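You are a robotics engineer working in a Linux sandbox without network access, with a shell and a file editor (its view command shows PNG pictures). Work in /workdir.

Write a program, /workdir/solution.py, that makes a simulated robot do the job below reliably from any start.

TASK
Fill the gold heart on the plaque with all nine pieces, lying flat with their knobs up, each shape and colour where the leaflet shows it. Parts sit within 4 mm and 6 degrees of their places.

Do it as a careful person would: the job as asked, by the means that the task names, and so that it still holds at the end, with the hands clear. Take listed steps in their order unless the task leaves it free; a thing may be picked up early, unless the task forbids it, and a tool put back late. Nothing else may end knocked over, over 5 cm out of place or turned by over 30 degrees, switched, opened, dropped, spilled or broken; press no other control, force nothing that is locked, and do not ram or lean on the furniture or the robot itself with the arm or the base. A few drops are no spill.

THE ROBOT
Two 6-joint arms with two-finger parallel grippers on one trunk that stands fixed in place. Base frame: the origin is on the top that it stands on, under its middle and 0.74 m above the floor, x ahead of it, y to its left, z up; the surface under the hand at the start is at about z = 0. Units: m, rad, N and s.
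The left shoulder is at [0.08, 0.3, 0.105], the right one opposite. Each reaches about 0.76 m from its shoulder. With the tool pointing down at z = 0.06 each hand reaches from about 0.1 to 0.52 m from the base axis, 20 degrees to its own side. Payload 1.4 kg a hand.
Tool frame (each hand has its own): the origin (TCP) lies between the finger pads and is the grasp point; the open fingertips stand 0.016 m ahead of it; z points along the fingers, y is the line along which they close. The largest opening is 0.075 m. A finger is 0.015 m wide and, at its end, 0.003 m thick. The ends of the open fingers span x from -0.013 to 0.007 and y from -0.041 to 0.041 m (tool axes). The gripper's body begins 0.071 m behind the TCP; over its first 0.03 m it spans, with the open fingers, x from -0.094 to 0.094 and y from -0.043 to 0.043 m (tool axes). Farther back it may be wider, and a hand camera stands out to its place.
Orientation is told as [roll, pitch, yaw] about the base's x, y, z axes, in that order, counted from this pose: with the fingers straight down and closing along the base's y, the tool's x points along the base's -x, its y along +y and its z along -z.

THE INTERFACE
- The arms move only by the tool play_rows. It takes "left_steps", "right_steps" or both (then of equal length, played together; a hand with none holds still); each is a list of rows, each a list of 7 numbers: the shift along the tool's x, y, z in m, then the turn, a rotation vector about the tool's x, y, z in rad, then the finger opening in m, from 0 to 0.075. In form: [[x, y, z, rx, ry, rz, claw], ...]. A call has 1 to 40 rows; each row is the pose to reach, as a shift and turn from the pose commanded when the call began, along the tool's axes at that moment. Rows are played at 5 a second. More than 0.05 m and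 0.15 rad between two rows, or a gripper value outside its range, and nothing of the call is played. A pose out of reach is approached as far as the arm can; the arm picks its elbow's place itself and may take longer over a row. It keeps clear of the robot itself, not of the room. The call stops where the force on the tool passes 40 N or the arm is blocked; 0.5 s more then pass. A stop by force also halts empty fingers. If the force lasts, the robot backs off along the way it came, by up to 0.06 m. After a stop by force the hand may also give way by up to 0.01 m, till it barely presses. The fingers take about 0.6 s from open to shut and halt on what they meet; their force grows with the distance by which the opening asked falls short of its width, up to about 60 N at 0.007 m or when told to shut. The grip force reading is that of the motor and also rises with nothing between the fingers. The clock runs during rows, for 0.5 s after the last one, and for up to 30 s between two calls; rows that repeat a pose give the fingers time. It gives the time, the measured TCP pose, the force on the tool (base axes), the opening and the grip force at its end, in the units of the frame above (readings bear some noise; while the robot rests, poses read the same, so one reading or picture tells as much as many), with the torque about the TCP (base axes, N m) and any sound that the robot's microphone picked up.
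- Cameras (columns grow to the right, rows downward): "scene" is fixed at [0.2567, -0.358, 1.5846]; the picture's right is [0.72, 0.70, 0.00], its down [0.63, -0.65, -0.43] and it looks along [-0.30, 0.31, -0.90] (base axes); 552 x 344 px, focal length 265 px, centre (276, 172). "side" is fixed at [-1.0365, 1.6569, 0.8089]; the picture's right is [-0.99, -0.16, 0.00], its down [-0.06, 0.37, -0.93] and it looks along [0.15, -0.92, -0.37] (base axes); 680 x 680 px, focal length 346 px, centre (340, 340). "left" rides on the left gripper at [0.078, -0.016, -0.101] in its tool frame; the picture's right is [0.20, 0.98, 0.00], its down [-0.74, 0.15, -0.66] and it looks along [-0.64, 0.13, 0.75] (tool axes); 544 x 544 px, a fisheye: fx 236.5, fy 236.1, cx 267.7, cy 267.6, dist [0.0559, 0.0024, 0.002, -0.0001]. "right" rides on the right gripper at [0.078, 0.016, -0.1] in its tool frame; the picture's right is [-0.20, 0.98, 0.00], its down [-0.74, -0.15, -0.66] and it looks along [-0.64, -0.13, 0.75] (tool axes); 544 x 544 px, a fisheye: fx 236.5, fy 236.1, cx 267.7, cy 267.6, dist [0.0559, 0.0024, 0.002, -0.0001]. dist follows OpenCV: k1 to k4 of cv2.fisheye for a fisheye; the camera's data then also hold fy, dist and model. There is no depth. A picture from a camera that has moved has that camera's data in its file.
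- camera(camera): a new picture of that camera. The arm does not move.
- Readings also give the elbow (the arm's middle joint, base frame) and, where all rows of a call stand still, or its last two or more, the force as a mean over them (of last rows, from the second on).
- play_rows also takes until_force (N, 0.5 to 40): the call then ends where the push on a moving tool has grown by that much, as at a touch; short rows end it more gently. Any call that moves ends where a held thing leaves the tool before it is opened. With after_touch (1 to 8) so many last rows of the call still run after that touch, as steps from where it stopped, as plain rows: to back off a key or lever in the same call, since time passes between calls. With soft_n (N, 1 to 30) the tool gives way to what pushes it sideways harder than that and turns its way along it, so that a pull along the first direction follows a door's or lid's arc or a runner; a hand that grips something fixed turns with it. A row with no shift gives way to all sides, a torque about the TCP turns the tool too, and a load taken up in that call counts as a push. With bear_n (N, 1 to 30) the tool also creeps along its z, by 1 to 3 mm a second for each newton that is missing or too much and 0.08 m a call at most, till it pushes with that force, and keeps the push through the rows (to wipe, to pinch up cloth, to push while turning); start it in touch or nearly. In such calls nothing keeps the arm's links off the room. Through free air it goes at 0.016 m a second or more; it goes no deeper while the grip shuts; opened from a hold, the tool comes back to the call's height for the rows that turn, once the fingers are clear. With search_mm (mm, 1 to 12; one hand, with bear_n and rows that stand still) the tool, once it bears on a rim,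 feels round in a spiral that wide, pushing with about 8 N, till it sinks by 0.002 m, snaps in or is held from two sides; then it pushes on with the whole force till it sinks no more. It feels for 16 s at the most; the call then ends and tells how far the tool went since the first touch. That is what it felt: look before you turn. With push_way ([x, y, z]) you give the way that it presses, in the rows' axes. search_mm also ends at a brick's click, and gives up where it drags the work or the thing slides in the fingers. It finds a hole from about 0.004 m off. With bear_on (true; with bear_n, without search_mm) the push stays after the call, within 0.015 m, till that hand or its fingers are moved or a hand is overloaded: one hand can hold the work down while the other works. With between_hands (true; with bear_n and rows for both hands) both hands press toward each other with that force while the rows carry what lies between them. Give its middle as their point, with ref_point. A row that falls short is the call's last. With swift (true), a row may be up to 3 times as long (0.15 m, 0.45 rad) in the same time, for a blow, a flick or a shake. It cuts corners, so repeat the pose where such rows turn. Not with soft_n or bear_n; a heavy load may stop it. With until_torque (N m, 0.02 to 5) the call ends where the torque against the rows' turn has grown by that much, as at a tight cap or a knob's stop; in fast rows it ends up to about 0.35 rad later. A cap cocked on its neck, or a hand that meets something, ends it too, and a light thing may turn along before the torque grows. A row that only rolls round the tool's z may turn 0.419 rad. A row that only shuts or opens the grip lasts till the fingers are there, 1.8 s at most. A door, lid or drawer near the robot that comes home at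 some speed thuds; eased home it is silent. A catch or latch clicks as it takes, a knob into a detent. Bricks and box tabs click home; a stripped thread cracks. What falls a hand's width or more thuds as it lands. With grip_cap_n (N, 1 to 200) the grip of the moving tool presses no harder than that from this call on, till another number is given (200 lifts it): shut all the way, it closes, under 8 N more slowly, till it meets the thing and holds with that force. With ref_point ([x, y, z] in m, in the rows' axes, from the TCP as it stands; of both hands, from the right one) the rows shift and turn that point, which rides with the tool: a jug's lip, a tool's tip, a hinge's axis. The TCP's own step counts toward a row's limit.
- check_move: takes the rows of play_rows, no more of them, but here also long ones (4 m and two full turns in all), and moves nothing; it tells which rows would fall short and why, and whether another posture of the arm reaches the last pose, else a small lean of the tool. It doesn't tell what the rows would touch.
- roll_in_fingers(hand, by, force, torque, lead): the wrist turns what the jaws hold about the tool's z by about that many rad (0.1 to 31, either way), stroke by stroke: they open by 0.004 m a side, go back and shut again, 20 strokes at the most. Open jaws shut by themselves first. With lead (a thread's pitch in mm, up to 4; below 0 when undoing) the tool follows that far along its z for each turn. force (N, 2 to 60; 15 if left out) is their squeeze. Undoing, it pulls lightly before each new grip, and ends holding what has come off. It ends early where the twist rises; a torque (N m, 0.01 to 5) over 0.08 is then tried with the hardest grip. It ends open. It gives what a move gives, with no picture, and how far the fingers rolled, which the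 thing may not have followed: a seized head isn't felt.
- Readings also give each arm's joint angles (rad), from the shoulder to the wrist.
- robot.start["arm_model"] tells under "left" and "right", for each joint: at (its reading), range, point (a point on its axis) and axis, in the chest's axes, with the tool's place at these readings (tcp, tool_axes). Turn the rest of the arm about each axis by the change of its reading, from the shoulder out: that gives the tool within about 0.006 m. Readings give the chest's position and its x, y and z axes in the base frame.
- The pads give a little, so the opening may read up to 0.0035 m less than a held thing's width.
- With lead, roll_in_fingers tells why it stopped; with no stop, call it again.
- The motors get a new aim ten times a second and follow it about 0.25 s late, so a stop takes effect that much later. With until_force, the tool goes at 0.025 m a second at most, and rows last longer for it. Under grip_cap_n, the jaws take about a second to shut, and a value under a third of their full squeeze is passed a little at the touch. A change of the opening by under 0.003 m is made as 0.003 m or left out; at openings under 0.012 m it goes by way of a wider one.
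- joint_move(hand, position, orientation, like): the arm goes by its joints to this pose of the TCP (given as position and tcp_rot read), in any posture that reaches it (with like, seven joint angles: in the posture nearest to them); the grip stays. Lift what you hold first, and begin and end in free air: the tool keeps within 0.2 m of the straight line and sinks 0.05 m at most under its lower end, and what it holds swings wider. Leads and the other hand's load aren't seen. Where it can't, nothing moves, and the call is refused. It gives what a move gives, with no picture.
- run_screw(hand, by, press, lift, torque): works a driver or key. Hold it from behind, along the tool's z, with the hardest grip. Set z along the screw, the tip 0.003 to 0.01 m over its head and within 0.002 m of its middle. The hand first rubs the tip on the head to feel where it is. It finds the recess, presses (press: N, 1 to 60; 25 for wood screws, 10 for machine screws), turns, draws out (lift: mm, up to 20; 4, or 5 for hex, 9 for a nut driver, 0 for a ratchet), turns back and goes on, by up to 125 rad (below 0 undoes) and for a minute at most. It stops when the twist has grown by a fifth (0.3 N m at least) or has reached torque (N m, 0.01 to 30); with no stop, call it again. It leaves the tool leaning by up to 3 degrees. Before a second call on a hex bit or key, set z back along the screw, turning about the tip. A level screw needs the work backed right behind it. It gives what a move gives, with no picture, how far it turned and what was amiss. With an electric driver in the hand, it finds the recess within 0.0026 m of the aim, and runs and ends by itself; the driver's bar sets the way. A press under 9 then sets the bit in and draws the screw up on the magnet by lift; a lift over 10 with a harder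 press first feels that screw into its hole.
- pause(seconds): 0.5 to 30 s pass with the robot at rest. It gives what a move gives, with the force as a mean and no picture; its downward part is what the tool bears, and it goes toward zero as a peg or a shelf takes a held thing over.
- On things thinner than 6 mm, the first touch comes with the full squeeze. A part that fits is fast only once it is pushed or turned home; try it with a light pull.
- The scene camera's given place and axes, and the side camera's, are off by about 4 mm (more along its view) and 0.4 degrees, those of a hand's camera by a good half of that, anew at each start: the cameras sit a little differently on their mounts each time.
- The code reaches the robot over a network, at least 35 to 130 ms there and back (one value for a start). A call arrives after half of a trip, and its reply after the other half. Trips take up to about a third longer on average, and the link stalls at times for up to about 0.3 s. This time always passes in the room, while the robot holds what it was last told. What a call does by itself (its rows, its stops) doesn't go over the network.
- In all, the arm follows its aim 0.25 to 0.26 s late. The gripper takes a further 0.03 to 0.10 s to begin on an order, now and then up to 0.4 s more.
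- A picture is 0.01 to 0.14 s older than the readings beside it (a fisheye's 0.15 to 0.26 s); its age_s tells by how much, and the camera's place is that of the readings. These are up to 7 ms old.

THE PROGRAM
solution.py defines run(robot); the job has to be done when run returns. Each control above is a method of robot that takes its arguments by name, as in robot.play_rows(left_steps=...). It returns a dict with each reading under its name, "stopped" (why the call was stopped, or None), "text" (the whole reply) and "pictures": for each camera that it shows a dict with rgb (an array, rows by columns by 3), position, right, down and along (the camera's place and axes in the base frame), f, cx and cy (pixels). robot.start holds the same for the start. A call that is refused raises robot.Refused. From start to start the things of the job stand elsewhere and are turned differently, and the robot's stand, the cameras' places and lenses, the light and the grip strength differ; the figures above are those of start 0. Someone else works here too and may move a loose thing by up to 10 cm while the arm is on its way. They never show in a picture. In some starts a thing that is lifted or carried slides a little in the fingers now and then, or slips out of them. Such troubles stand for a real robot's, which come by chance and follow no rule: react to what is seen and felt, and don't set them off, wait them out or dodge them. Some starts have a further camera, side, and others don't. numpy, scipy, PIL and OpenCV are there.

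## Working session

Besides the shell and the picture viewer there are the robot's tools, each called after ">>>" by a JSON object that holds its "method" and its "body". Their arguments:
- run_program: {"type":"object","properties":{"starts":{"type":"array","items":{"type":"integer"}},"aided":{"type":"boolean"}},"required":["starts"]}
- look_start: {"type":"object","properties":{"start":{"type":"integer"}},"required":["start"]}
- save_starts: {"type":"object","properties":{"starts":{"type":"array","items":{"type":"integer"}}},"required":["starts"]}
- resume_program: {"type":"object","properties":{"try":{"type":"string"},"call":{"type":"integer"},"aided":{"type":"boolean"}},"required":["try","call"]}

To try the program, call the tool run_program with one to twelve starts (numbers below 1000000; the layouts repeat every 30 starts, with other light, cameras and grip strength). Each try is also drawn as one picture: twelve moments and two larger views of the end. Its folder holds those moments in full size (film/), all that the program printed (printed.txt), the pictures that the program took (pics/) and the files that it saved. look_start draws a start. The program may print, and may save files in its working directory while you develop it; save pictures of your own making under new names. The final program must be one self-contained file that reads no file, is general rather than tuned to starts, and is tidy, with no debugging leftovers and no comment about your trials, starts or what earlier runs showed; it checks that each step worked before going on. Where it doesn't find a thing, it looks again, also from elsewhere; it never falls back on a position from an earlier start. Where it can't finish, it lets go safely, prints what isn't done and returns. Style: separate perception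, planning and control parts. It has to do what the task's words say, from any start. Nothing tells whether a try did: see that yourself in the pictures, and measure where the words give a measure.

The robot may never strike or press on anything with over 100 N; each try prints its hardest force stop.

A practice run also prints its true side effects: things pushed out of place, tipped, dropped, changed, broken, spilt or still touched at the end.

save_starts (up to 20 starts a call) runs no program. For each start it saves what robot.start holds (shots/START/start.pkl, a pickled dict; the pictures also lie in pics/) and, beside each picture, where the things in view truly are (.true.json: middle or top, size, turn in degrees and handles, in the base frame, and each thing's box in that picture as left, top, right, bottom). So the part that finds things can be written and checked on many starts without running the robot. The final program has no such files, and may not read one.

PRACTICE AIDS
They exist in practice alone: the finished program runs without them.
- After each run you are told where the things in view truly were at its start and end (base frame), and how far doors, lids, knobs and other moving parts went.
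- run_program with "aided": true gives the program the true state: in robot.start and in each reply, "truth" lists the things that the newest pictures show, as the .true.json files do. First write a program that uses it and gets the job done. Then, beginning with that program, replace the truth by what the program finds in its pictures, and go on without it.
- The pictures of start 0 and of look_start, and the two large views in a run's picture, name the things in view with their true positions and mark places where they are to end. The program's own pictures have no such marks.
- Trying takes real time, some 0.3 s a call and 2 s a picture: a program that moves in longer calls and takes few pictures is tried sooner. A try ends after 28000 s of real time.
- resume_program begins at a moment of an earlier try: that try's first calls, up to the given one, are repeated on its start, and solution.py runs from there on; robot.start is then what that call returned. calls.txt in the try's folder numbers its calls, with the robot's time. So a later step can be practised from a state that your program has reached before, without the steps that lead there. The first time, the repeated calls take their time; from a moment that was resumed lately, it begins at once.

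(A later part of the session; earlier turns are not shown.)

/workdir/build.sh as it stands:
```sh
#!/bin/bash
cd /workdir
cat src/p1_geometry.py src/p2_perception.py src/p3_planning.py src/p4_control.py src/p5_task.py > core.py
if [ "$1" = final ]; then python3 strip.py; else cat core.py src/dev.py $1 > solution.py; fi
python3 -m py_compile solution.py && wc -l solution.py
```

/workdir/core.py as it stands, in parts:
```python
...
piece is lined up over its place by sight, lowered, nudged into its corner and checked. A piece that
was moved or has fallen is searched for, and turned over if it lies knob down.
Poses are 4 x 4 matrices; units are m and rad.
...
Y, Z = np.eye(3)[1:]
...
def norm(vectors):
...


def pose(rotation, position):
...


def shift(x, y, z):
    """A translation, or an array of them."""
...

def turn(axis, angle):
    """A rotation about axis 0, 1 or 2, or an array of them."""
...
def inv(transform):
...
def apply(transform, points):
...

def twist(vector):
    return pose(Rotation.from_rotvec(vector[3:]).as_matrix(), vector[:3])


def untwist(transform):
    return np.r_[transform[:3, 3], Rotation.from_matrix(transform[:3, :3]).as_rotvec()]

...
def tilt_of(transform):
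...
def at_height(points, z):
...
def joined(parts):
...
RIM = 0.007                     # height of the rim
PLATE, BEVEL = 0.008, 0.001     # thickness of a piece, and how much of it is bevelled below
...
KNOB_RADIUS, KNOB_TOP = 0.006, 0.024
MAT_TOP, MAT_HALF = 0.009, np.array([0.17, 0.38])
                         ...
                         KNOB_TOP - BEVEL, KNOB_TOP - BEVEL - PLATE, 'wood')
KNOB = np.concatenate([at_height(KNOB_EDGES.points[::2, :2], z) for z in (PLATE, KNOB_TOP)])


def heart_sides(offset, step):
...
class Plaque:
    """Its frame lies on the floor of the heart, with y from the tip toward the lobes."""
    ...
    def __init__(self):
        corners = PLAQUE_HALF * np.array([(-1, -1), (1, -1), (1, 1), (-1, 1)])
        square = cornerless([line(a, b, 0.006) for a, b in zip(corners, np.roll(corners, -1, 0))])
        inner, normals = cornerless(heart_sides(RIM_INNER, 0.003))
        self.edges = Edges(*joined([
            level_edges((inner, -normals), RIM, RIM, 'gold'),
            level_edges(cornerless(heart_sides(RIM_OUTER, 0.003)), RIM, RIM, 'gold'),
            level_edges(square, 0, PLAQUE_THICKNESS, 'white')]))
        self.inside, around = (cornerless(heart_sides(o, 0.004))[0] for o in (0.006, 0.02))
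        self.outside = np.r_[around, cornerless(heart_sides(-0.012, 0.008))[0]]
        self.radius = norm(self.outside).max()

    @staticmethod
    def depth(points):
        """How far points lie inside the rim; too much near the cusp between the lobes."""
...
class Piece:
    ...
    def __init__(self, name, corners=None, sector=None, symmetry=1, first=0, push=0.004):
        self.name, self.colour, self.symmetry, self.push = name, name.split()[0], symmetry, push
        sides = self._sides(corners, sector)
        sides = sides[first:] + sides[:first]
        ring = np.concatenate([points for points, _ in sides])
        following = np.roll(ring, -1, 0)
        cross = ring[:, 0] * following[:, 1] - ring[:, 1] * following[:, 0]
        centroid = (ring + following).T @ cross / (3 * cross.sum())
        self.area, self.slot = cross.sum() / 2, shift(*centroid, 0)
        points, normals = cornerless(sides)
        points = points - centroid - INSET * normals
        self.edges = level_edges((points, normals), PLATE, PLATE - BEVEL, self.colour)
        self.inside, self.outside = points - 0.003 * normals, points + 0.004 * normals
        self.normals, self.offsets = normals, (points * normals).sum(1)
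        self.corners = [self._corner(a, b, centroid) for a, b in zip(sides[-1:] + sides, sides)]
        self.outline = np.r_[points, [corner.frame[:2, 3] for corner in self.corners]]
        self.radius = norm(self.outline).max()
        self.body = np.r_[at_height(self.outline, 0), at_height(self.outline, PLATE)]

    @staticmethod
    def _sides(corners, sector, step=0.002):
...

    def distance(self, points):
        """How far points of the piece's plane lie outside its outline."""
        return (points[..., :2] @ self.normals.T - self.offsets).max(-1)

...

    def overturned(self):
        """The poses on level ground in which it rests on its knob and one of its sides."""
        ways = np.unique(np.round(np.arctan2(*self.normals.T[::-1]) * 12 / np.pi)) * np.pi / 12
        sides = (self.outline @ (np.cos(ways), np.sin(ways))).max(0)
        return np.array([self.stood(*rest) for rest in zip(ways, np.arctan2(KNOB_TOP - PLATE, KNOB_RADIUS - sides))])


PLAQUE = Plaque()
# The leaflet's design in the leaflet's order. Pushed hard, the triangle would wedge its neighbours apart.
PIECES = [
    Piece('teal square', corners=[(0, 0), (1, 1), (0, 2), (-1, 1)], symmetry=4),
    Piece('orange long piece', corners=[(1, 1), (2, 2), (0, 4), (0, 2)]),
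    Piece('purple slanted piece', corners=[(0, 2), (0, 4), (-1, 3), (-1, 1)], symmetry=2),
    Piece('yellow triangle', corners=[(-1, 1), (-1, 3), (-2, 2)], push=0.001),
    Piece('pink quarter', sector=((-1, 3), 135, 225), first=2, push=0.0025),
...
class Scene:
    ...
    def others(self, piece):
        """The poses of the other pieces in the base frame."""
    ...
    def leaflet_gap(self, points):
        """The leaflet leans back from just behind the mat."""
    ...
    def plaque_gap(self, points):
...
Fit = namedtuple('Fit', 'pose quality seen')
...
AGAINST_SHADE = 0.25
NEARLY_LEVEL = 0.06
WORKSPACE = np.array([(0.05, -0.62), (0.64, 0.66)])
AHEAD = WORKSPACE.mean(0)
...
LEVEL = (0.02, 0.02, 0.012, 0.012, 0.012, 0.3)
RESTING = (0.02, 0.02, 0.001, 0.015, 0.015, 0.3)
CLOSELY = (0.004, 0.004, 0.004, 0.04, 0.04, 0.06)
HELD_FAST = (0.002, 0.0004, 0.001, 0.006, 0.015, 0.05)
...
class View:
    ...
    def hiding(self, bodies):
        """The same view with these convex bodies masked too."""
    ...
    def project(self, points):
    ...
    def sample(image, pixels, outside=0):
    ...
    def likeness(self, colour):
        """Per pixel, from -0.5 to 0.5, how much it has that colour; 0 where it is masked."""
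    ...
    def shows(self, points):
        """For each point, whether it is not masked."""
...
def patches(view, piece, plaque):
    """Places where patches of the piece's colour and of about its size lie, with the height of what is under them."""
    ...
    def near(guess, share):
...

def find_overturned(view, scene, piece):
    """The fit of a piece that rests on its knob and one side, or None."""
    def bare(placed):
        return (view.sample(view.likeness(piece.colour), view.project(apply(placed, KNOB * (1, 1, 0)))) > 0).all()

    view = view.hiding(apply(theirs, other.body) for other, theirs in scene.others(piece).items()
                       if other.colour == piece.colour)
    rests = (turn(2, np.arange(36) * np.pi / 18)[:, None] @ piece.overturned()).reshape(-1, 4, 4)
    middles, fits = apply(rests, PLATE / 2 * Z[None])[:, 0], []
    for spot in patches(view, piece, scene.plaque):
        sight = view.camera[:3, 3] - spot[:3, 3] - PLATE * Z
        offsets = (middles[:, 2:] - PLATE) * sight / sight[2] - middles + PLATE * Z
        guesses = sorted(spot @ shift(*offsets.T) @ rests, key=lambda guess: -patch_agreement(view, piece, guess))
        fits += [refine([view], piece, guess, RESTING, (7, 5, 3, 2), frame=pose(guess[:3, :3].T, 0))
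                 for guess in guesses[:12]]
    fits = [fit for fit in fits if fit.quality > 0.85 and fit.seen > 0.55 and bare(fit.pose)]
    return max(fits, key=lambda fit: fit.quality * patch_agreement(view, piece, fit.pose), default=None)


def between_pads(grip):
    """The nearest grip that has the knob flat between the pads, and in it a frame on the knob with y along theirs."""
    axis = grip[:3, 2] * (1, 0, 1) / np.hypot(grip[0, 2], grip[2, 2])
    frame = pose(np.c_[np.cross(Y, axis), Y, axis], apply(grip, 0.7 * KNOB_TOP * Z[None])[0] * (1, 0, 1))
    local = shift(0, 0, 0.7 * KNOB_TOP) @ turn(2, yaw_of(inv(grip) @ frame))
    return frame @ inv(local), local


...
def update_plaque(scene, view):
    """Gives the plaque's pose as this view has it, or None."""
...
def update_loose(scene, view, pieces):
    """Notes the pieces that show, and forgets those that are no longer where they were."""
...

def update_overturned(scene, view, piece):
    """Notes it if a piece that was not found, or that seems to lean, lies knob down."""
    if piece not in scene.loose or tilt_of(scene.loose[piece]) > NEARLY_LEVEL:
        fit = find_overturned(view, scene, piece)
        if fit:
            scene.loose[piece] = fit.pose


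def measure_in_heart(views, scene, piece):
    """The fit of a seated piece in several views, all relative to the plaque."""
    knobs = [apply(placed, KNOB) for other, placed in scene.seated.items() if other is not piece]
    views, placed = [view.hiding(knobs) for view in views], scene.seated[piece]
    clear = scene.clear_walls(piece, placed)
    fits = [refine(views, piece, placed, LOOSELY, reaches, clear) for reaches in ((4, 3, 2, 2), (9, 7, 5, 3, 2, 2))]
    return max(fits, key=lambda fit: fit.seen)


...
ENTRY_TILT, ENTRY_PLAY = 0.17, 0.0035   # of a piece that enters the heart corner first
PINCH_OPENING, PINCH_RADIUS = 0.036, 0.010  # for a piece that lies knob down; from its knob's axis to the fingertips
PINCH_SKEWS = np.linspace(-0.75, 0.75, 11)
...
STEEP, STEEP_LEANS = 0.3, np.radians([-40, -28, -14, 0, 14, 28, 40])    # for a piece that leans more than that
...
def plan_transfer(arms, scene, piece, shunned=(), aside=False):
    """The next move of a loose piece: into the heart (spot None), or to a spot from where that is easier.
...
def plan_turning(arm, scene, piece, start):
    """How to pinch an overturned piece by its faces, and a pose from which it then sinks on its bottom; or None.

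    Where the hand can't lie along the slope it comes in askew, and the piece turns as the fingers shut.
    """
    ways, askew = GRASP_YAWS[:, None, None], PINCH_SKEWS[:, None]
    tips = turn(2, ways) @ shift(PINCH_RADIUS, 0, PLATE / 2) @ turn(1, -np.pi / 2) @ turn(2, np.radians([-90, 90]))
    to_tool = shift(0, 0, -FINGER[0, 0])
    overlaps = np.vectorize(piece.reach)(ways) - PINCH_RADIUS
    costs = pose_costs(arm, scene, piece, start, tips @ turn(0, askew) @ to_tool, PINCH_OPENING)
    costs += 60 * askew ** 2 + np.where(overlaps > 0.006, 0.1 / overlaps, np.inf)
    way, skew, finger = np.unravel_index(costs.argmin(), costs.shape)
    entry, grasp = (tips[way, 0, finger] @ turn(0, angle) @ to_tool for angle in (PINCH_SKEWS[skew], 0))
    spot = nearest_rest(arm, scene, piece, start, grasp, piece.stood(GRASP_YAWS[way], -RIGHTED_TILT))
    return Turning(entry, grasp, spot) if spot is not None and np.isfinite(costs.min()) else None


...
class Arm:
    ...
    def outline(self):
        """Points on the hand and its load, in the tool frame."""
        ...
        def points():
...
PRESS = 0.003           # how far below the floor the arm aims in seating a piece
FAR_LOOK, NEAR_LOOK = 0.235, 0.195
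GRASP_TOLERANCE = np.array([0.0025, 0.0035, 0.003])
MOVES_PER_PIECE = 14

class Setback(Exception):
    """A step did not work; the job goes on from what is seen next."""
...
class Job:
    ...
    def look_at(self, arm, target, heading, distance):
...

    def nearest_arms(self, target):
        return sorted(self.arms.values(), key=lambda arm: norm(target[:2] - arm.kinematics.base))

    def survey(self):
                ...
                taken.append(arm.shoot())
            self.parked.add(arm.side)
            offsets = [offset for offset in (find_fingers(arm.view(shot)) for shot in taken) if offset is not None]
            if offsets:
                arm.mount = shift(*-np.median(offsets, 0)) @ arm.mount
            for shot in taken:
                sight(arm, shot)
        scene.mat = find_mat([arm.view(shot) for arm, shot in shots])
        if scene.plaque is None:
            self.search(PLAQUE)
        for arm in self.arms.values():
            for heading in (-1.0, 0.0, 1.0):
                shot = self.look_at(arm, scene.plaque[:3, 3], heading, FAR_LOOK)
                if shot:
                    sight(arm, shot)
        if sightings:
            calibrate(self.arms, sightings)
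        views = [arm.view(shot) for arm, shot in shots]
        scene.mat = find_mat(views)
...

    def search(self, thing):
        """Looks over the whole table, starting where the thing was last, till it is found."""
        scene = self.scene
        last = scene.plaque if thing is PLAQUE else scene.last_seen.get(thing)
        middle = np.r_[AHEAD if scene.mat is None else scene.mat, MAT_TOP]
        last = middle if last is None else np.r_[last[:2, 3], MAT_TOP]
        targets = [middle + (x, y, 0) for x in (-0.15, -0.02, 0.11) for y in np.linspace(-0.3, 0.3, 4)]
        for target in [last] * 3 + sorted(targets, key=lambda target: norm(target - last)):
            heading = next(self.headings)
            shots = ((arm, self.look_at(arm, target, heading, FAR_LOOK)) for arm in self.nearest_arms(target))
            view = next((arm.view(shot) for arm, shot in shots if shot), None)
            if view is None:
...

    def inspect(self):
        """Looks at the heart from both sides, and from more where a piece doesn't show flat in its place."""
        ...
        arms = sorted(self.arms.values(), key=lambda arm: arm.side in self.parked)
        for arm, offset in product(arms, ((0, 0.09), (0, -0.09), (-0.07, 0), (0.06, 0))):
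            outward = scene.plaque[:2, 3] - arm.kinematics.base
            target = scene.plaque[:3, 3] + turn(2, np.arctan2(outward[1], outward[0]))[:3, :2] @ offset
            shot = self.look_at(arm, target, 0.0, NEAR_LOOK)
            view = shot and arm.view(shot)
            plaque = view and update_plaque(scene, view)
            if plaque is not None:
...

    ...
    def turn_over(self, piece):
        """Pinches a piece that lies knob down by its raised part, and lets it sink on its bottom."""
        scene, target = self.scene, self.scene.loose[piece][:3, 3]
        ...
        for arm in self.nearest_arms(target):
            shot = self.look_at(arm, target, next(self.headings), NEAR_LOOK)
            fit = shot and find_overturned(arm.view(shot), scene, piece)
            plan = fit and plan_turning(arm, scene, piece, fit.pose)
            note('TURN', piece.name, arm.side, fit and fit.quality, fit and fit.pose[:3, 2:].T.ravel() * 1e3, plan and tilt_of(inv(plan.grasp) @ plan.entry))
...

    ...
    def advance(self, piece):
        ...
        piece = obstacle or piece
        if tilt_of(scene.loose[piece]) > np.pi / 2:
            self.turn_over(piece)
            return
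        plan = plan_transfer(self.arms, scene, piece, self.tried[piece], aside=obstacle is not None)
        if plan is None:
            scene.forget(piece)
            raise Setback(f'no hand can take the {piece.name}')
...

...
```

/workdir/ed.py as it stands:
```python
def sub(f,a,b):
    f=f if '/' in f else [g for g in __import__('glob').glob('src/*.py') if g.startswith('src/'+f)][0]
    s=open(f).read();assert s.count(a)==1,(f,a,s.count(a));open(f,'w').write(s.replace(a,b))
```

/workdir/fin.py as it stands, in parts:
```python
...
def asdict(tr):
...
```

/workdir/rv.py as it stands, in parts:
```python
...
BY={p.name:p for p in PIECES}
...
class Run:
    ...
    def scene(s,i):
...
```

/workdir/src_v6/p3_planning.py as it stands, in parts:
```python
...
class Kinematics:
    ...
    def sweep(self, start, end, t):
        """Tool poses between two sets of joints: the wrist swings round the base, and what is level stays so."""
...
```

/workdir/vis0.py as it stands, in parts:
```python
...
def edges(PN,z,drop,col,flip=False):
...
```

```bash
cd /workdir && cat > q.py <<'E'
from ed import sub
import re
def cut(part, start, end, new):
    import glob
    f=glob.glob(f'src/{part}_*.py')[0];s=open(f).read();a=s.index(start);b=s.index(end,a);open(f,'w').write(s[:a]+new+s[b:])
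# ---- models
sub('p1', "for z in (PLATE, KNOB_TOP)])\n", "for z in (PLATE, KNOB_TOP)])\nKNOB_CORE = (KNOB[::2] + (PLATE + KNOB_TOP) / 2 * Z) / 2\n")
sub('p1', "        self.radius = norm(self.outside).max()\n", """        self.radius = norm(self.outside).max()
        block = np.array(list(product((-0.006, 0.006), (-0.006, 0.006), (0, RIM))))
        self.rim_blocks = at_height(self.inside, 0)[:, None] + block
""")
sub('p1', "        self.body = np.r_[at_height(self.outline, 0), at_height(self.outline, PLATE)]\n", """        self.body = np.r_[at_height(self.outline, 0), at_height(self.outline, PLATE)]
        self.skin = self._skin()
""")
sub('p1', '''    def distance(self, points):''', '''    def _skin(self):
        """Points all over the plate, each with its normal times its share of the area."""
        face = np.array(list(product(np.arange(-0.07, 0.07, 0.005), repeat=2)))
        face = face[self.distance(face) < -0.0005]
        areas = np.tile(self.area / len(face) * Z, (len(face), 1))
        wall = self.edges.points[::2] - PLATE / 2 * Z, self.edges.normals[::2] * PLATE * 0.004
        return joined([(at_height(face, PLATE), areas), (at_height(face, 0), -areas), wall])

    def distance(self, points):''')
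cut('p1', "\n    def overturned(self):", "\n\nPLAQUE = Plaque()", "")
sub('p1', '''def twist(vector):
    return pose(Rotation.from_rotvec(vector[3:]).as_matrix(), vector[:3])
''', '''def twist(vector):
    """A shift and a rotation vector as a pose, or an array of them."""
    result = shift(*np.transpose(vector)[:3])
    result[..., :3, :3] = Rotation.from_rotvec(vector[..., 3:]).as_matrix()
    return result
''')
sub('p1', "and turned over if it lies knob down.", "and laid flat again if it has tumbled.")
# ---- perception
sub('p2', "RESTING = (0.02, 0.02, 0.001, 0.015, 0.015, 0.3)\n", "")
cut('p2', "def find_overturned(", "def between_pads(", '''def coverage(views, piece, poses):
    """For each pose, how much of the piece shows in its own colours less how much doesn't; and how much could."""
    (points, areas), score, most = piece.skin, 0, 1e-9
    for view in views:
        own, wood = view.likeness(piece.colour), view.likeness('wood')
        eye = apply(inv(poses), view.camera[None, :3, 3])
        facing = np.maximum(((eye - points) * areas).sum(-1), 0) / norm(eye - points)
        plate, knob = facing * view.sample(own, view.project(apply(poses, points))), view.project(apply(poses, KNOB_CORE))
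        sight, in_front = eye - KNOB_CORE, eye[..., 2] > PLATE
        on_plate = piece.distance(KNOB_CORE + sight * (PLATE - KNOB_CORE[:, 2:]) / sight[..., 2:]) < 0
        knob = view.sample(wood, knob) * (in_front | ~on_plate) - view.sample(own, knob) * (in_front & on_plate)
        score += plate.sum(-1) + 2 * KNOB_RADIUS * (KNOB_TOP - PLATE) * knob.mean(-1)
        most += np.abs(plate).sum(-1)
    return score, most


def find_tumbled(views, scene, piece, near):
    """The fit of a piece that lies in any way near that point, from views of it from several sides; or None."""
    lookalikes = [apply(theirs, other.body) for other, theirs in scene.others(piece).items()
                  if other.colour == piece.colour]
    lookalikes += list(apply(scene.plaque, PLAQUE.rim_blocks)) if piece.colour == 'yellow' else []
    views = [view.hiding(lookalikes) for view in views]
    across = np.arange(-0.05, 0.05, 0.002)
    grid = np.stack(np.meshgrid(near[0] + across, near[1] + across, np.arange(0, 0.07, 0.002)), -1)
    grid = grid.reshape(len(across), -1, 3)
    votes = sum(view.sample(view.likeness(piece.colour), view.project(grid)) for view in views)
    if votes.max() < 0.6:
        return None
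    random = np.random.default_rng(0)
    poses = twist(np.c_[np.zeros((3000, 3)), Rotation.random(3000, random).as_rotvec()])
    poses = shift(*np.median(grid[votes > 0.8 * votes.max()], 0)) @ poses @ shift(0, 0, -PLATE / 2)
    poses = poses[np.argsort(-coverage(views, piece, poses)[0])]
    for count, size in zip(np.geomspace(40, 3, 14).astype(int), np.geomspace(1, 0.12, 14)):
        steps = np.r_[np.zeros((1, 6)), size * random.normal(0, np.repeat((0.004, 0.15), 3), (1000 // count, 6))]
        trials = poses[:count, None] @ twist(steps)
        scores = coverage(views, piece, trials.reshape(-1, 4, 4))[0].reshape(count, -1)
        poses = trials[np.arange(count), scores.argmax(1)][np.argsort(-scores.max(1))]
    scores, most = coverage(views, piece, poses[0] @ np.array([np.eye(4), np.diag([1.4, 1.4, 1.4, 1])]))
    return Fit(poses[0], (scores[0] - scores[1]) / most[0], 2 * scores[0] / piece.area / len(views))


''')
cut('p2', "def update_overturned(", "def measure_in_heart(", "")
E
python3 q.py; ./build.sh >/dev/null; cat > t_tum.py <<'E'
from rv import *
import fin,time,sys
from tum import overlay
C=pickle.load(open('tumcases.pkl','rb'));ims=[];t0=time.time();R={};Q=[]
for n,(name,pn,idx,t,spread) in enumerate(C):
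    if spread<30: continue
    r=R[name]=R.get(name) or Run(name);p=BY[pn];vs=[r.view(i) for i in idx];sc=r.scene(idx[0]);sc.loose.pop(p,None)
    pq=fin.asdict(r.shots[idx[0]]['truth']).get('heart plaque');off=np.r_[sc.plaque[:2,3]-pq['centre'][:2],0] if pq else 0;c=t['centre']+off*np.ones(3)
    f=find_tumbled(vs,sc,p,c+(0.008,-0.008,0))
    if f:
        bb=np.r_[(p.outline.max(0)+p.outline.min(0))/2,0.012];e=apply(f.pose,bb[None])[0]-c;tl=np.degrees(tilt_of(f.pose))
        bad=abs(tl-t['tilt'])>12 or norm(e)>0.009;Q.append(f[1:])
        if bad or f.quality<0.45: print(n,name[-3:],pn[:8],len(idx),spread,'tilt',t['tilt'],round(tl),'err',(e*1e3).round(),'q %.2f %.2f'%f[1:],'BAD'*int(bad))
    else: print(n,name,pn,None)
print(len(Q),(time.time()-t0)/len(Q),np.percentile(Q,[0,10,50],axis=0).round(2).tolist())
E
cat > t_false.py <<'E'
from rv import *
import fin,collections
cnt=collections.Counter();nv=0;out=[]
for d in sorted(glob.glob('runs/02[236]*_start*'))[::2]:
    r=Run(d.split('/')[1]);done=[]
    idx=[i for i,h in enumerate(r.shots) if h['opening']>0.07 and (i<12 or i%5==0)];V={i:r.view(i) for i in idx}
    for i in idx:
        v=V[i];sc=r.scene(max(i,12));nv+=1
        for p in PIECES:
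            known=[T for o,T in {**sc.loose,**{o:sc.plaque@t for o,t in sc.seated.items()}}.items() if o.colour==p.colour]
            tr=[np.array(t['centre']) for j in (i,12) for k,t in fin.asdict(r.shots[j]['truth']).items() if k.startswith(p.colour) and 'piece' in k]
            for s in patches(v,p,sc.plaque):
                if all(norm(s[:2,3]-T[:2,3])>0.06 for T in known) and all(norm(s[:2,3]-c[:2])>0.06 for c in tr):
                    cnt[p.colour]+=1
                    if all(q is not p or norm(s[:2,3]-x)>0.04 for q,x in done):
                        done.append((p,s[:2,3]))
                        vs=sorted([w for j,w in V.items() if w.shows(s[None,:3,3])[0]],key=lambda w:norm(w.camera[:3,3]-s[:3,3]))[:3]
                        if len(vs)>1 and len(out)<70:
                            f=find_tumbled(vs,sc,p,s[:3,3]);out.append(f)
                            if f and f.quality>0.2: print(d[5:],p.name,(s[:3,3]*1e3).round(),'leaflet gap %.0f'%(1e3*sc.leaflet_gap(f.pose[None,:3,3])[0]),'plaque gap %.0f'%(1e3*sc.plaque_gap(f.pose[None,:3,3])[0]),(f.pose[:3,3]*1e3).round(),'%.2f %.2f'%f[1:],flush=True)
print(nv,cnt,len(out),sum(f is None for f in out))
E
(OMP_NUM_THREADS=1 timeout 560 python3 t_tum.py > qa.txt 2>&1 & OMP_NUM_THREADS=1 timeout 560 python3 t_false.py > qb.txt 2>&1; wait); cat qa.txt; tail -40 qb.txt
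```

```text
14 167 yellow t 3 38 tilt 125 159 err [ -3.  -3. -24.] q 1.05 0.61 BAD
19 167 orange l 3 57 tilt 146 152 err [ 0.  5. -8.] q 0.94 0.59 BAD
56 170 yellow t 3 52 tilt 90 95 err [ 5. -1. -8.] q 0.68 0.29 BAD
43 3.6363401191179143 [[0.61, 0.15], [0.85, 0.38], [1.01, 0.58]]
022_start120 pink quarter [423. -78.   9.] leaflet gap 142 plaque gap 51 [413. -51.  23.] 0.47 -0.08
022_start120 pink wedge [423. -78.   9.] leaflet gap 74 plaque gap 41 [490. -52.  23.] 0.64 0.41
022_start120 yellow triangle [425.  49.  26.] leaflet gap 78 plaque gap -38 [468.  59.  -9.] 0.80 0.11
022_start120 orange long piece [638. 188.   9.] leaflet gap -15 plaque gap 64 [602. 172.  42.] 0.40 0.04
022_start120 orange long piece [459. 143.  26.] leaflet gap 113 plaque gap -25 [435. 128.   4.] 0.33 0.17
022_start120 orange long piece [352.  64.  26.] leaflet gap 154 plaque gap 16 [410. 131.  45.] 0.79 0.42
022_start123 orange long piece [607. 188.   9.] leaflet gap -44 plaque gap 190 [579. 203.  27.] 0.39 0.03
022_start123 pink quarter [294. -77.   9.] leaflet gap 213 plaque gap 80 [281. -83.  19.] 0.34 -0.08
022_start123 pink wedge [294. -77.   9.] leaflet gap 200 plaque gap 68 [290. -71.   6.] 0.86 -0.13
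022_start123 pink quarter [620. 217.   9.] leaflet gap -40 plaque gap 195 [583. 253.  42.] 0.46 0.07
022_start123 pink wedge [316. 456.   9.] leaflet gap 200 plaque gap 241 [298. 448.  22.] 0.77 -0.02
022_start123 pink wedge [620. 217.   9.] leaflet gap -33 plaque gap 188 [576. 245.  44.] 0.38 0.23
022_start123 pink quarter [593. -12.   9.] leaflet gap -5 plaque gap 156 [549.  32.  54.] 0.58 0.08
022_start123 pink wedge [593. -12.   9.] leaflet gap -20 plaque gap 167 [561.  15.  44.] 0.56 0.27
022_start123 red quarter [635. 240.   9.] leaflet gap -52 plaque gap 207 [595. 237.  40.] 0.54 -0.00
022_start123 pink quarter [322. 461.   9.] leaflet gap 202 plaque gap 245 [297. 451.  23.] 0.50 -0.06
022_start123 pink quarter [619.  21.   9.] leaflet gap -22 plaque gap 171 [564.  16.  45.] 0.44 0.06
022_start123 pink wedge [619.  21.   9.] leaflet gap -20 plaque gap 168 [561.  16.  45.] 0.56 0.27
022_start123 orange long piece [589. 229.   9.] leaflet gap -16 plaque gap 166 [555. 180.  42.] 0.30 -0.00
022_start126 yellow triangle [328.  32.  26.] leaflet gap 214 plaque gap -21 [343.  47.   8.] 0.71 0.18
022_start126 pink quarter [ 513. -143.    9.] leaflet gap 78 plaque gap 62 [ 509. -174.   30.] 0.64 -0.11
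022_start126 pink wedge [ 513. -143.    9.] leaflet gap 75 plaque gap 59 [ 519. -150.   41.] 0.87 -0.12
022_start129 pink quarter [506. -46.   9.] leaflet gap 66 plaque gap 59 [502. -34.  28.] 0.46 -0.11
022_start129 pink wedge [506. -46.   9.] leaflet gap 71 plaque gap 49 [493. -44.  21.] 0.31 -0.18
022_start129 pink quarter [399. 364.   9.] leaflet gap 145 plaque gap 241 [398. 353.   2.] 0.37 -0.08
022_start129 pink wedge [399. 364.   9.] leaflet gap 147 plaque gap 230 [398. 342.   7.] 0.81 -0.04
022_start129 pink quarter [625. -96.   9.] leaflet gap -7 plaque gap 158 [600. -75.  56.] 0.35 -0.05
022_start129 pink quarter [627. 171.   9.] leaflet gap -7 plaque gap 165 [601. 137.  58.] 0.29 0.03
022_start129 pink wedge [625. -96.   9.] leaflet gap -13 plaque gap 163 [605. -91.  51.] 0.52 0.18
022_start129 pink wedge [627. 171.   9.] leaflet gap -18 plaque gap 174 [611. 116.  52.] 0.66 0.19
022_start135 yellow triangle [314. 117.  26.] leaflet gap 215 plaque gap -31 [320. 148.  -2.] 0.44 0.15
022_start135 pink quarter [512.  -4.   9.] leaflet gap 56 plaque gap 56 [504.  -4.   3.] 0.40 -0.07
022_start135 pink wedge [512.  -4.   9.] leaflet gap 55 plaque gap 57 [504.  -6.   1.] 0.60 -0.02
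022_start137 pink quarter [462. 348.   9.] leaflet gap 88 plaque gap 270 [469. 353.  13.] 0.42 -0.00
022_start137 pink wedge [462. 348.   9.] leaflet gap 95 plaque gap 269 [462. 352.  16.] 0.54 0.12
277 Counter({'pink': 430, 'yellow': 273, 'orange': 65, 'red': 7, 'blue': 1, 'green': 1}) 70 35
```

```bash
cd /workdir && cp solution_v12_final.py solution.py && grep -n "overturned\|find_tumbled\|def coverage" src/p*.py | cut -c1-120; cat > q.py <<'E'
from ed import sub
import glob
def cut(part, start, end, new):
    f=glob.glob(f'src/{part}_*.py')[0];s=open(f).read();a=s.index(start);b=s.index(end,a);open(f,'w').write(s[:a]+new+s[b:])
sub('p2', "NEARLY_LEVEL = 0.06\n", "NEARLY_LEVEL, ON_ITS_SIDE = 0.06, 1.0\n")
sub('p2', '''        plate, knob = facing * view.sample(own, view.project(apply(poses, points))), view.project(apply(poses, KNOB_CORE))
        sight, in_front = eye - KNOB_CORE, eye[..., 2] > PLATE
        on_plate = piece.distance(KNOB_CORE + sight * (PLATE - KNOB_CORE[:, 2:]) / sight[..., 2:]) < 0
        knob = view.sample(wood, knob) * (in_front | ~on_plate) - view.sample(own, knob) * (in_front & on_plate)
''','''        plate = facing * view.sample(own, view.project(apply(poses, points)))
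        sight, in_front, pixels = eye - KNOB_CORE, eye[..., 2] > PLATE, view.project(apply(poses, KNOB_CORE))
        on_plate = piece.distance(KNOB_CORE + sight * (PLATE - KNOB_CORE[:, 2:]) / sight[..., 2:]) < 0
        knob = view.sample(wood, pixels) * (in_front | ~on_plate) - view.sample(own, pixels) * (in_front & on_plate)
''')
sub('p2', '''    return Fit(poses[0], (scores[0] - scores[1]) / most[0], 2 * scores[0] / piece.area / len(views))
''','''    fit = Fit(poses[0], (scores[0] - scores[1]) / most[0], 2 * scores[0] / piece.area / len(views))
    middle = apply(fit.pose, PLATE / 2 * Z[None])
    possible = middle[0, 2] > 0 and scene.plaque_gap(middle)[0] > -0.01 and scene.leaflet_gap(middle)[0] > 0
    return fit if possible and fit.quality > 0.55 and fit.seen > 0.25 else None
''')
sub('p2', '''def measure_in_heart(''', '''def update_tumbled(scene, views, piece):
    """Notes it if the patch in these views that is most like the piece shows it on its side or knob down."""
    spots = []
    for spot in (spot[:3, 3] for view in views for spot in patches(view, piece, scene.plaque)):
        if all(norm(spot - other) > 0.03 for other in spots):
            spots.append(spot)
    fits = []
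    for spot in spots:
        showing = [view for view in views if view.shows(spot[None])[0]]
        showing.sort(key=lambda view: norm(view.camera[:3, 3] - spot))
        fits.append(len(showing) > 1 and find_tumbled(showing[:4], scene, piece, spot))
    best = max(filter(None, fits), key=lambda fit: fit.seen, default=None)
    if best and (tilt_of(best.pose) > ON_ITS_SIDE or piece not in scene.loose):
        scene.loose[piece] = best.pose


def measure_in_heart(''')
# ---- planning
sub('p3', "# for a piece that lies knob down; from", "# for a tumbled piece; from")
sub('p3', "How to pinch an overturned piece", "How to pinch a tumbled piece")
# ---- job
sub('p5', "FAR_LOOK, NEAR_LOOK = 0.235, 0.195\n", "FAR_LOOK, NEAR_LOOK = 0.235, 0.195\nAROUND = ((0, 0.09), (0, -0.09), (-0.07, 0), (0.06, 0))     # offsets of near looks, along and across the arm\n")
sub('p5', '''    def nearest_arms(self''', '''    def look_beside(self, arm, target, offset):
        """A near view of the target from that side, or None."""
        outward = target[:2] - arm.kinematics.base
        aside = turn(2, np.arctan2(outward[1], outward[0]))[:3, :2] @ offset
        shot = self.look_at(arm, target + aside, 0.0, NEAR_LOOK)
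        return shot and arm.view(shot)

    def nearest_arms(self''')
sub('p5', '''        if scene.plaque is None:
            self.search(PLAQUE)
''','''        if scene.plaque is None and all(update_plaque(scene, view) is None for view in self.sweep(None)):
            raise Setback('the plaque was not found')
''')
cut('p5', "    def search(self, thing):", "    def inspect(self):", '''    def sweep(self, last):
        """Yields views of the whole table, the first three of them of the place of that pose."""
        middle = np.r_[AHEAD if self.scene.mat is None else self.scene.mat, MAT_TOP]
        last = middle if last is None else np.r_[last[:2, 3], MAT_TOP]
        targets = [middle + (x, y, 0) for x in (-0.15, -0.02, 0.11) for y in np.linspace(-0.3, 0.3, 4)]
        for target in [last] * 3 + sorted(targets, key=lambda target: norm(target - last)):
            heading = next(self.headings)
            for arm in self.nearest_arms(target):
                shot = self.look_at(arm, target, heading, FAR_LOOK)
                if shot:
                    yield arm.view(shot)
                    break

    def search(self, piece):
        """Finds a piece, starting where it was last. One that doesn't show level may have tumbled."""
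        scene, views = self.scene, []
        for view in self.sweep(scene.last_seen.get(piece)):
            views.append(view)
            update_plaque(scene, view)
            update_loose(scene, view, PIECES)
            if piece in scene.loose and tilt_of(scene.loose[piece]) <= NEARLY_LEVEL:
                return
            if piece in scene.loose and len(views) > 2:
                break
        update_tumbled(scene, views, piece)
        if piece not in scene.loose:
            raise Setback(f'the {piece.name} was not found')

''')
sub('p5', '''        for arm, offset in product(arms, ((0, 0.09), (0, -0.09), (-0.07, 0), (0.06, 0))):
            outward = scene.plaque[:2, 3] - arm.kinematics.base
            target = scene.plaque[:3, 3] + turn(2, np.arctan2(outward[1], outward[0]))[:3, :2] @ offset
            shot = self.look_at(arm, target, 0.0, NEAR_LOOK)
            view = shot and arm.view(shot)
''','''        for arm, offset in product(arms, AROUND):
            view = self.look_beside(arm, scene.plaque[:3, 3], offset)
''')
sub('p5', '''"""Pinches a piece that lies knob down by its raised part, and lets it sink on its bottom."""''', '''"""Pinches a tumbled piece by its raised part, and lets it sink on its bottom on the mat."""''')
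sub('p5', '''            shot = self.look_at(arm, target, next(self.headings), NEAR_LOOK)
            fit = shot and find_overturned(arm.view(shot), scene, piece)
''','''            views = [view for offset in AROUND if (view := self.look_beside(arm, target, offset))]
            fit = len(views) > 1 and find_tumbled(views, scene, piece, target)
''')
sub('p5', '''        if tilt_of(scene.loose[piece]) > np.pi / 2:
            self.turn_over(piece)
            return
        plan = plan_transfer(self.arms, scene, piece, self.tried[piece], aside=obstacle is not None)
        if plan is None:
''','''        tilt = tilt_of(scene.loose[piece])
        plan = tilt <= ON_ITS_SIDE and plan_transfer(self.arms, scene, piece, self.tried[piece], obstacle is not None)
        if not plan and tilt > STEEP:
            self.turn_over(piece)
            return
        if not plan:
''')
E
python3 q.py && cat src/p1_geometry.py src/p2_perception.py src/p3_planning.py src/p4_control.py src/p5_task.py > core.py && python3 -m py_compile core.py && cat > t_false.py <<'E'
from rv import *
import fin,sys
# search triples of knob-up pieces (level or leaning): how often would they be called tumbled?  and plans for the tumbled ones
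if sys.argv[1]=='up':
    n=bad=none=0
    for d in sorted(glob.glob('runs/02[36]*_start*'))[::3]:
        r=Run(d.split('/')[1]);vs=[r.view(i) for i in range(12)];sc=r.scene(12)
        for p in PIECES[n%2::2]:
            if p not in sc.loose: continue
            T=sc.loose.pop(p);s=T[:3,3];sh=sorted([v for v in vs if v.shows(s[None])[0]],key=lambda v:norm(v.camera[:3,3]-s))[:4]
            f=len(sh)>1 and find_tumbled(sh,sc,p,s);sc.loose[p]=T;n+=1;none+=not f
            if f and tilt_of(f.pose)>ON_ITS_SIDE: bad+=1;print(d[5:],p.name,np.degrees(tilt_of(f.pose)).round(),'%.2f %.2f'%f[1:],flush=True)
    print(n,'called tumbled',bad,'none',none)
else:
    C=pickle.load(open('tumcases.pkl','rb'));R={}
    for n,(name,pn,idx,t,spread) in enumerate(C):
        if spread<30 or t['tilt']<35: continue
        r=R[name]=R.get(name) or Run(name);p=BY[pn];vs=[r.view(i) for i in idx];sc=r.scene(idx[0]);sc.loose.pop(p,None)
        f=find_tumbled(vs,sc,p,np.array(t['centre']))
        pl=f and [bool(plan_turning(a,sc,p,f.pose)) for a in r.arms.values()]
        if not f or not any(pl): print(n,name[-3:],pn,t['tilt'],t['centre'],f and pl,flush=True)
    print('done')
E
(OMP_NUM_THREADS=1 timeout 540 python3 t_false.py up > qa.txt 2>&1 & OMP_NUM_THREADS=1 timeout 540 python3 t_false.py plan > qb.txt 2>&1; wait); cat qa.txt qb.txt
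```

```text
src/p2_perception.py:359:def coverage(views, piece, poses):
src/p2_perception.py:375:def find_tumbled(views, scene, piece, near):
src/p3_planning.py:189:    """How to pinch an overturned piece by its faces, and a pose from which it then sinks on its 
src/p5_task.py:114:                update_overturned(scene, view, thing)
src/p5_task.py:227:            fit = shot and find_overturned(arm.view(shot), scene, piece)
25 called tumbled 0 none 1
12 167 purple slanted piece 40 [0.557, 0.003, 0.024] [False, False]
14 167 yellow triangle 125 [0.487, -0.063, 0.038] [False, False]
40 170 yellow triangle 90 [0.337, 0.106, 0.038] None
49 170 yellow triangle 90 [0.33, 0.1, 0.038] None
done
```

```bash
cd /workdir && cmp solution.py solution_v12_final.py && echo same; ls; ls src; cat build.sh; wc -l src/*.py solution.py
```

```text
same
__pycache__
an.py
an2.pkl
an2.py
an3.py
an4.py
armdev.py
base.py
body.py
build.sh
cal1.pkl
cal1.py
cal1_14.pkl
cal1_24.pkl
cal1_28.pkl
cal2.py
cal3.py
cdata.pkl
cdata.py
chk.py
col.py
core.py
core_old.py
ed.py
fin.py
fing.pkl
fing.py
fing2.py
held0.pkl
held1.pkl
kin.py
layouts.pkl
meas.py
mont.py
pics
plot.py
q.npy
q.pkl
q.py
q.txt
q2.py
q2.txt
q_new.txt
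qa.txt
qb.txt
rect.py
resume.py
runs
rv.py
selfb.pkl
shots
solution.py
solution_v12_final.py
solution_v5_dev.py
src
src_v1
src_v10
src_v11
src_v12
src_v2
src_v3
src_v4
src_v5
src_v6
src_v7
src_v8
src_v9
start0
strip.py
t_false.py
t_held.py
t_held2.py
t_over.py
t_path.py
t_per.py
t_pick.py
t_pick2.py
t_plan.py
t_tilt.py
t_tum.py
tum.py
tumcases.pkl
unused.py
v
vis0.py
worst.sh
dev.py
p1_geometry.py
p2_perception.py
p3_planning.py
p4_control.py
p5_task.py
x_drop.py
x_flip.py
x_flip2.py
x_self.py
x_sync.py
#!/bin/bash
cd /workdir
cat src/p1_geometry.py src/p2_perception.py src/p3_planning.py src/p4_control.py src/p5_task.py > core.py
if [ "$1" = final ]; then python3 strip.py; else cat core.py src/dev.py $1 > solution.py; fi
python3 -m py_compile solution.py && wc -l solution.py
   118 src/dev.py
   385 src/p1_geometry.py
   539 src/p2_perception.py
   244 src/p3_planning.py
   197 src/p4_control.py
   448 src/p5_task.py
    19 src/x_drop.py
    35 src/x_flip.py
    35 src/x_flip2.py
    25 src/x_self.py
    51 src/x_sync.py
  1736 solution.py
  3832 total
```

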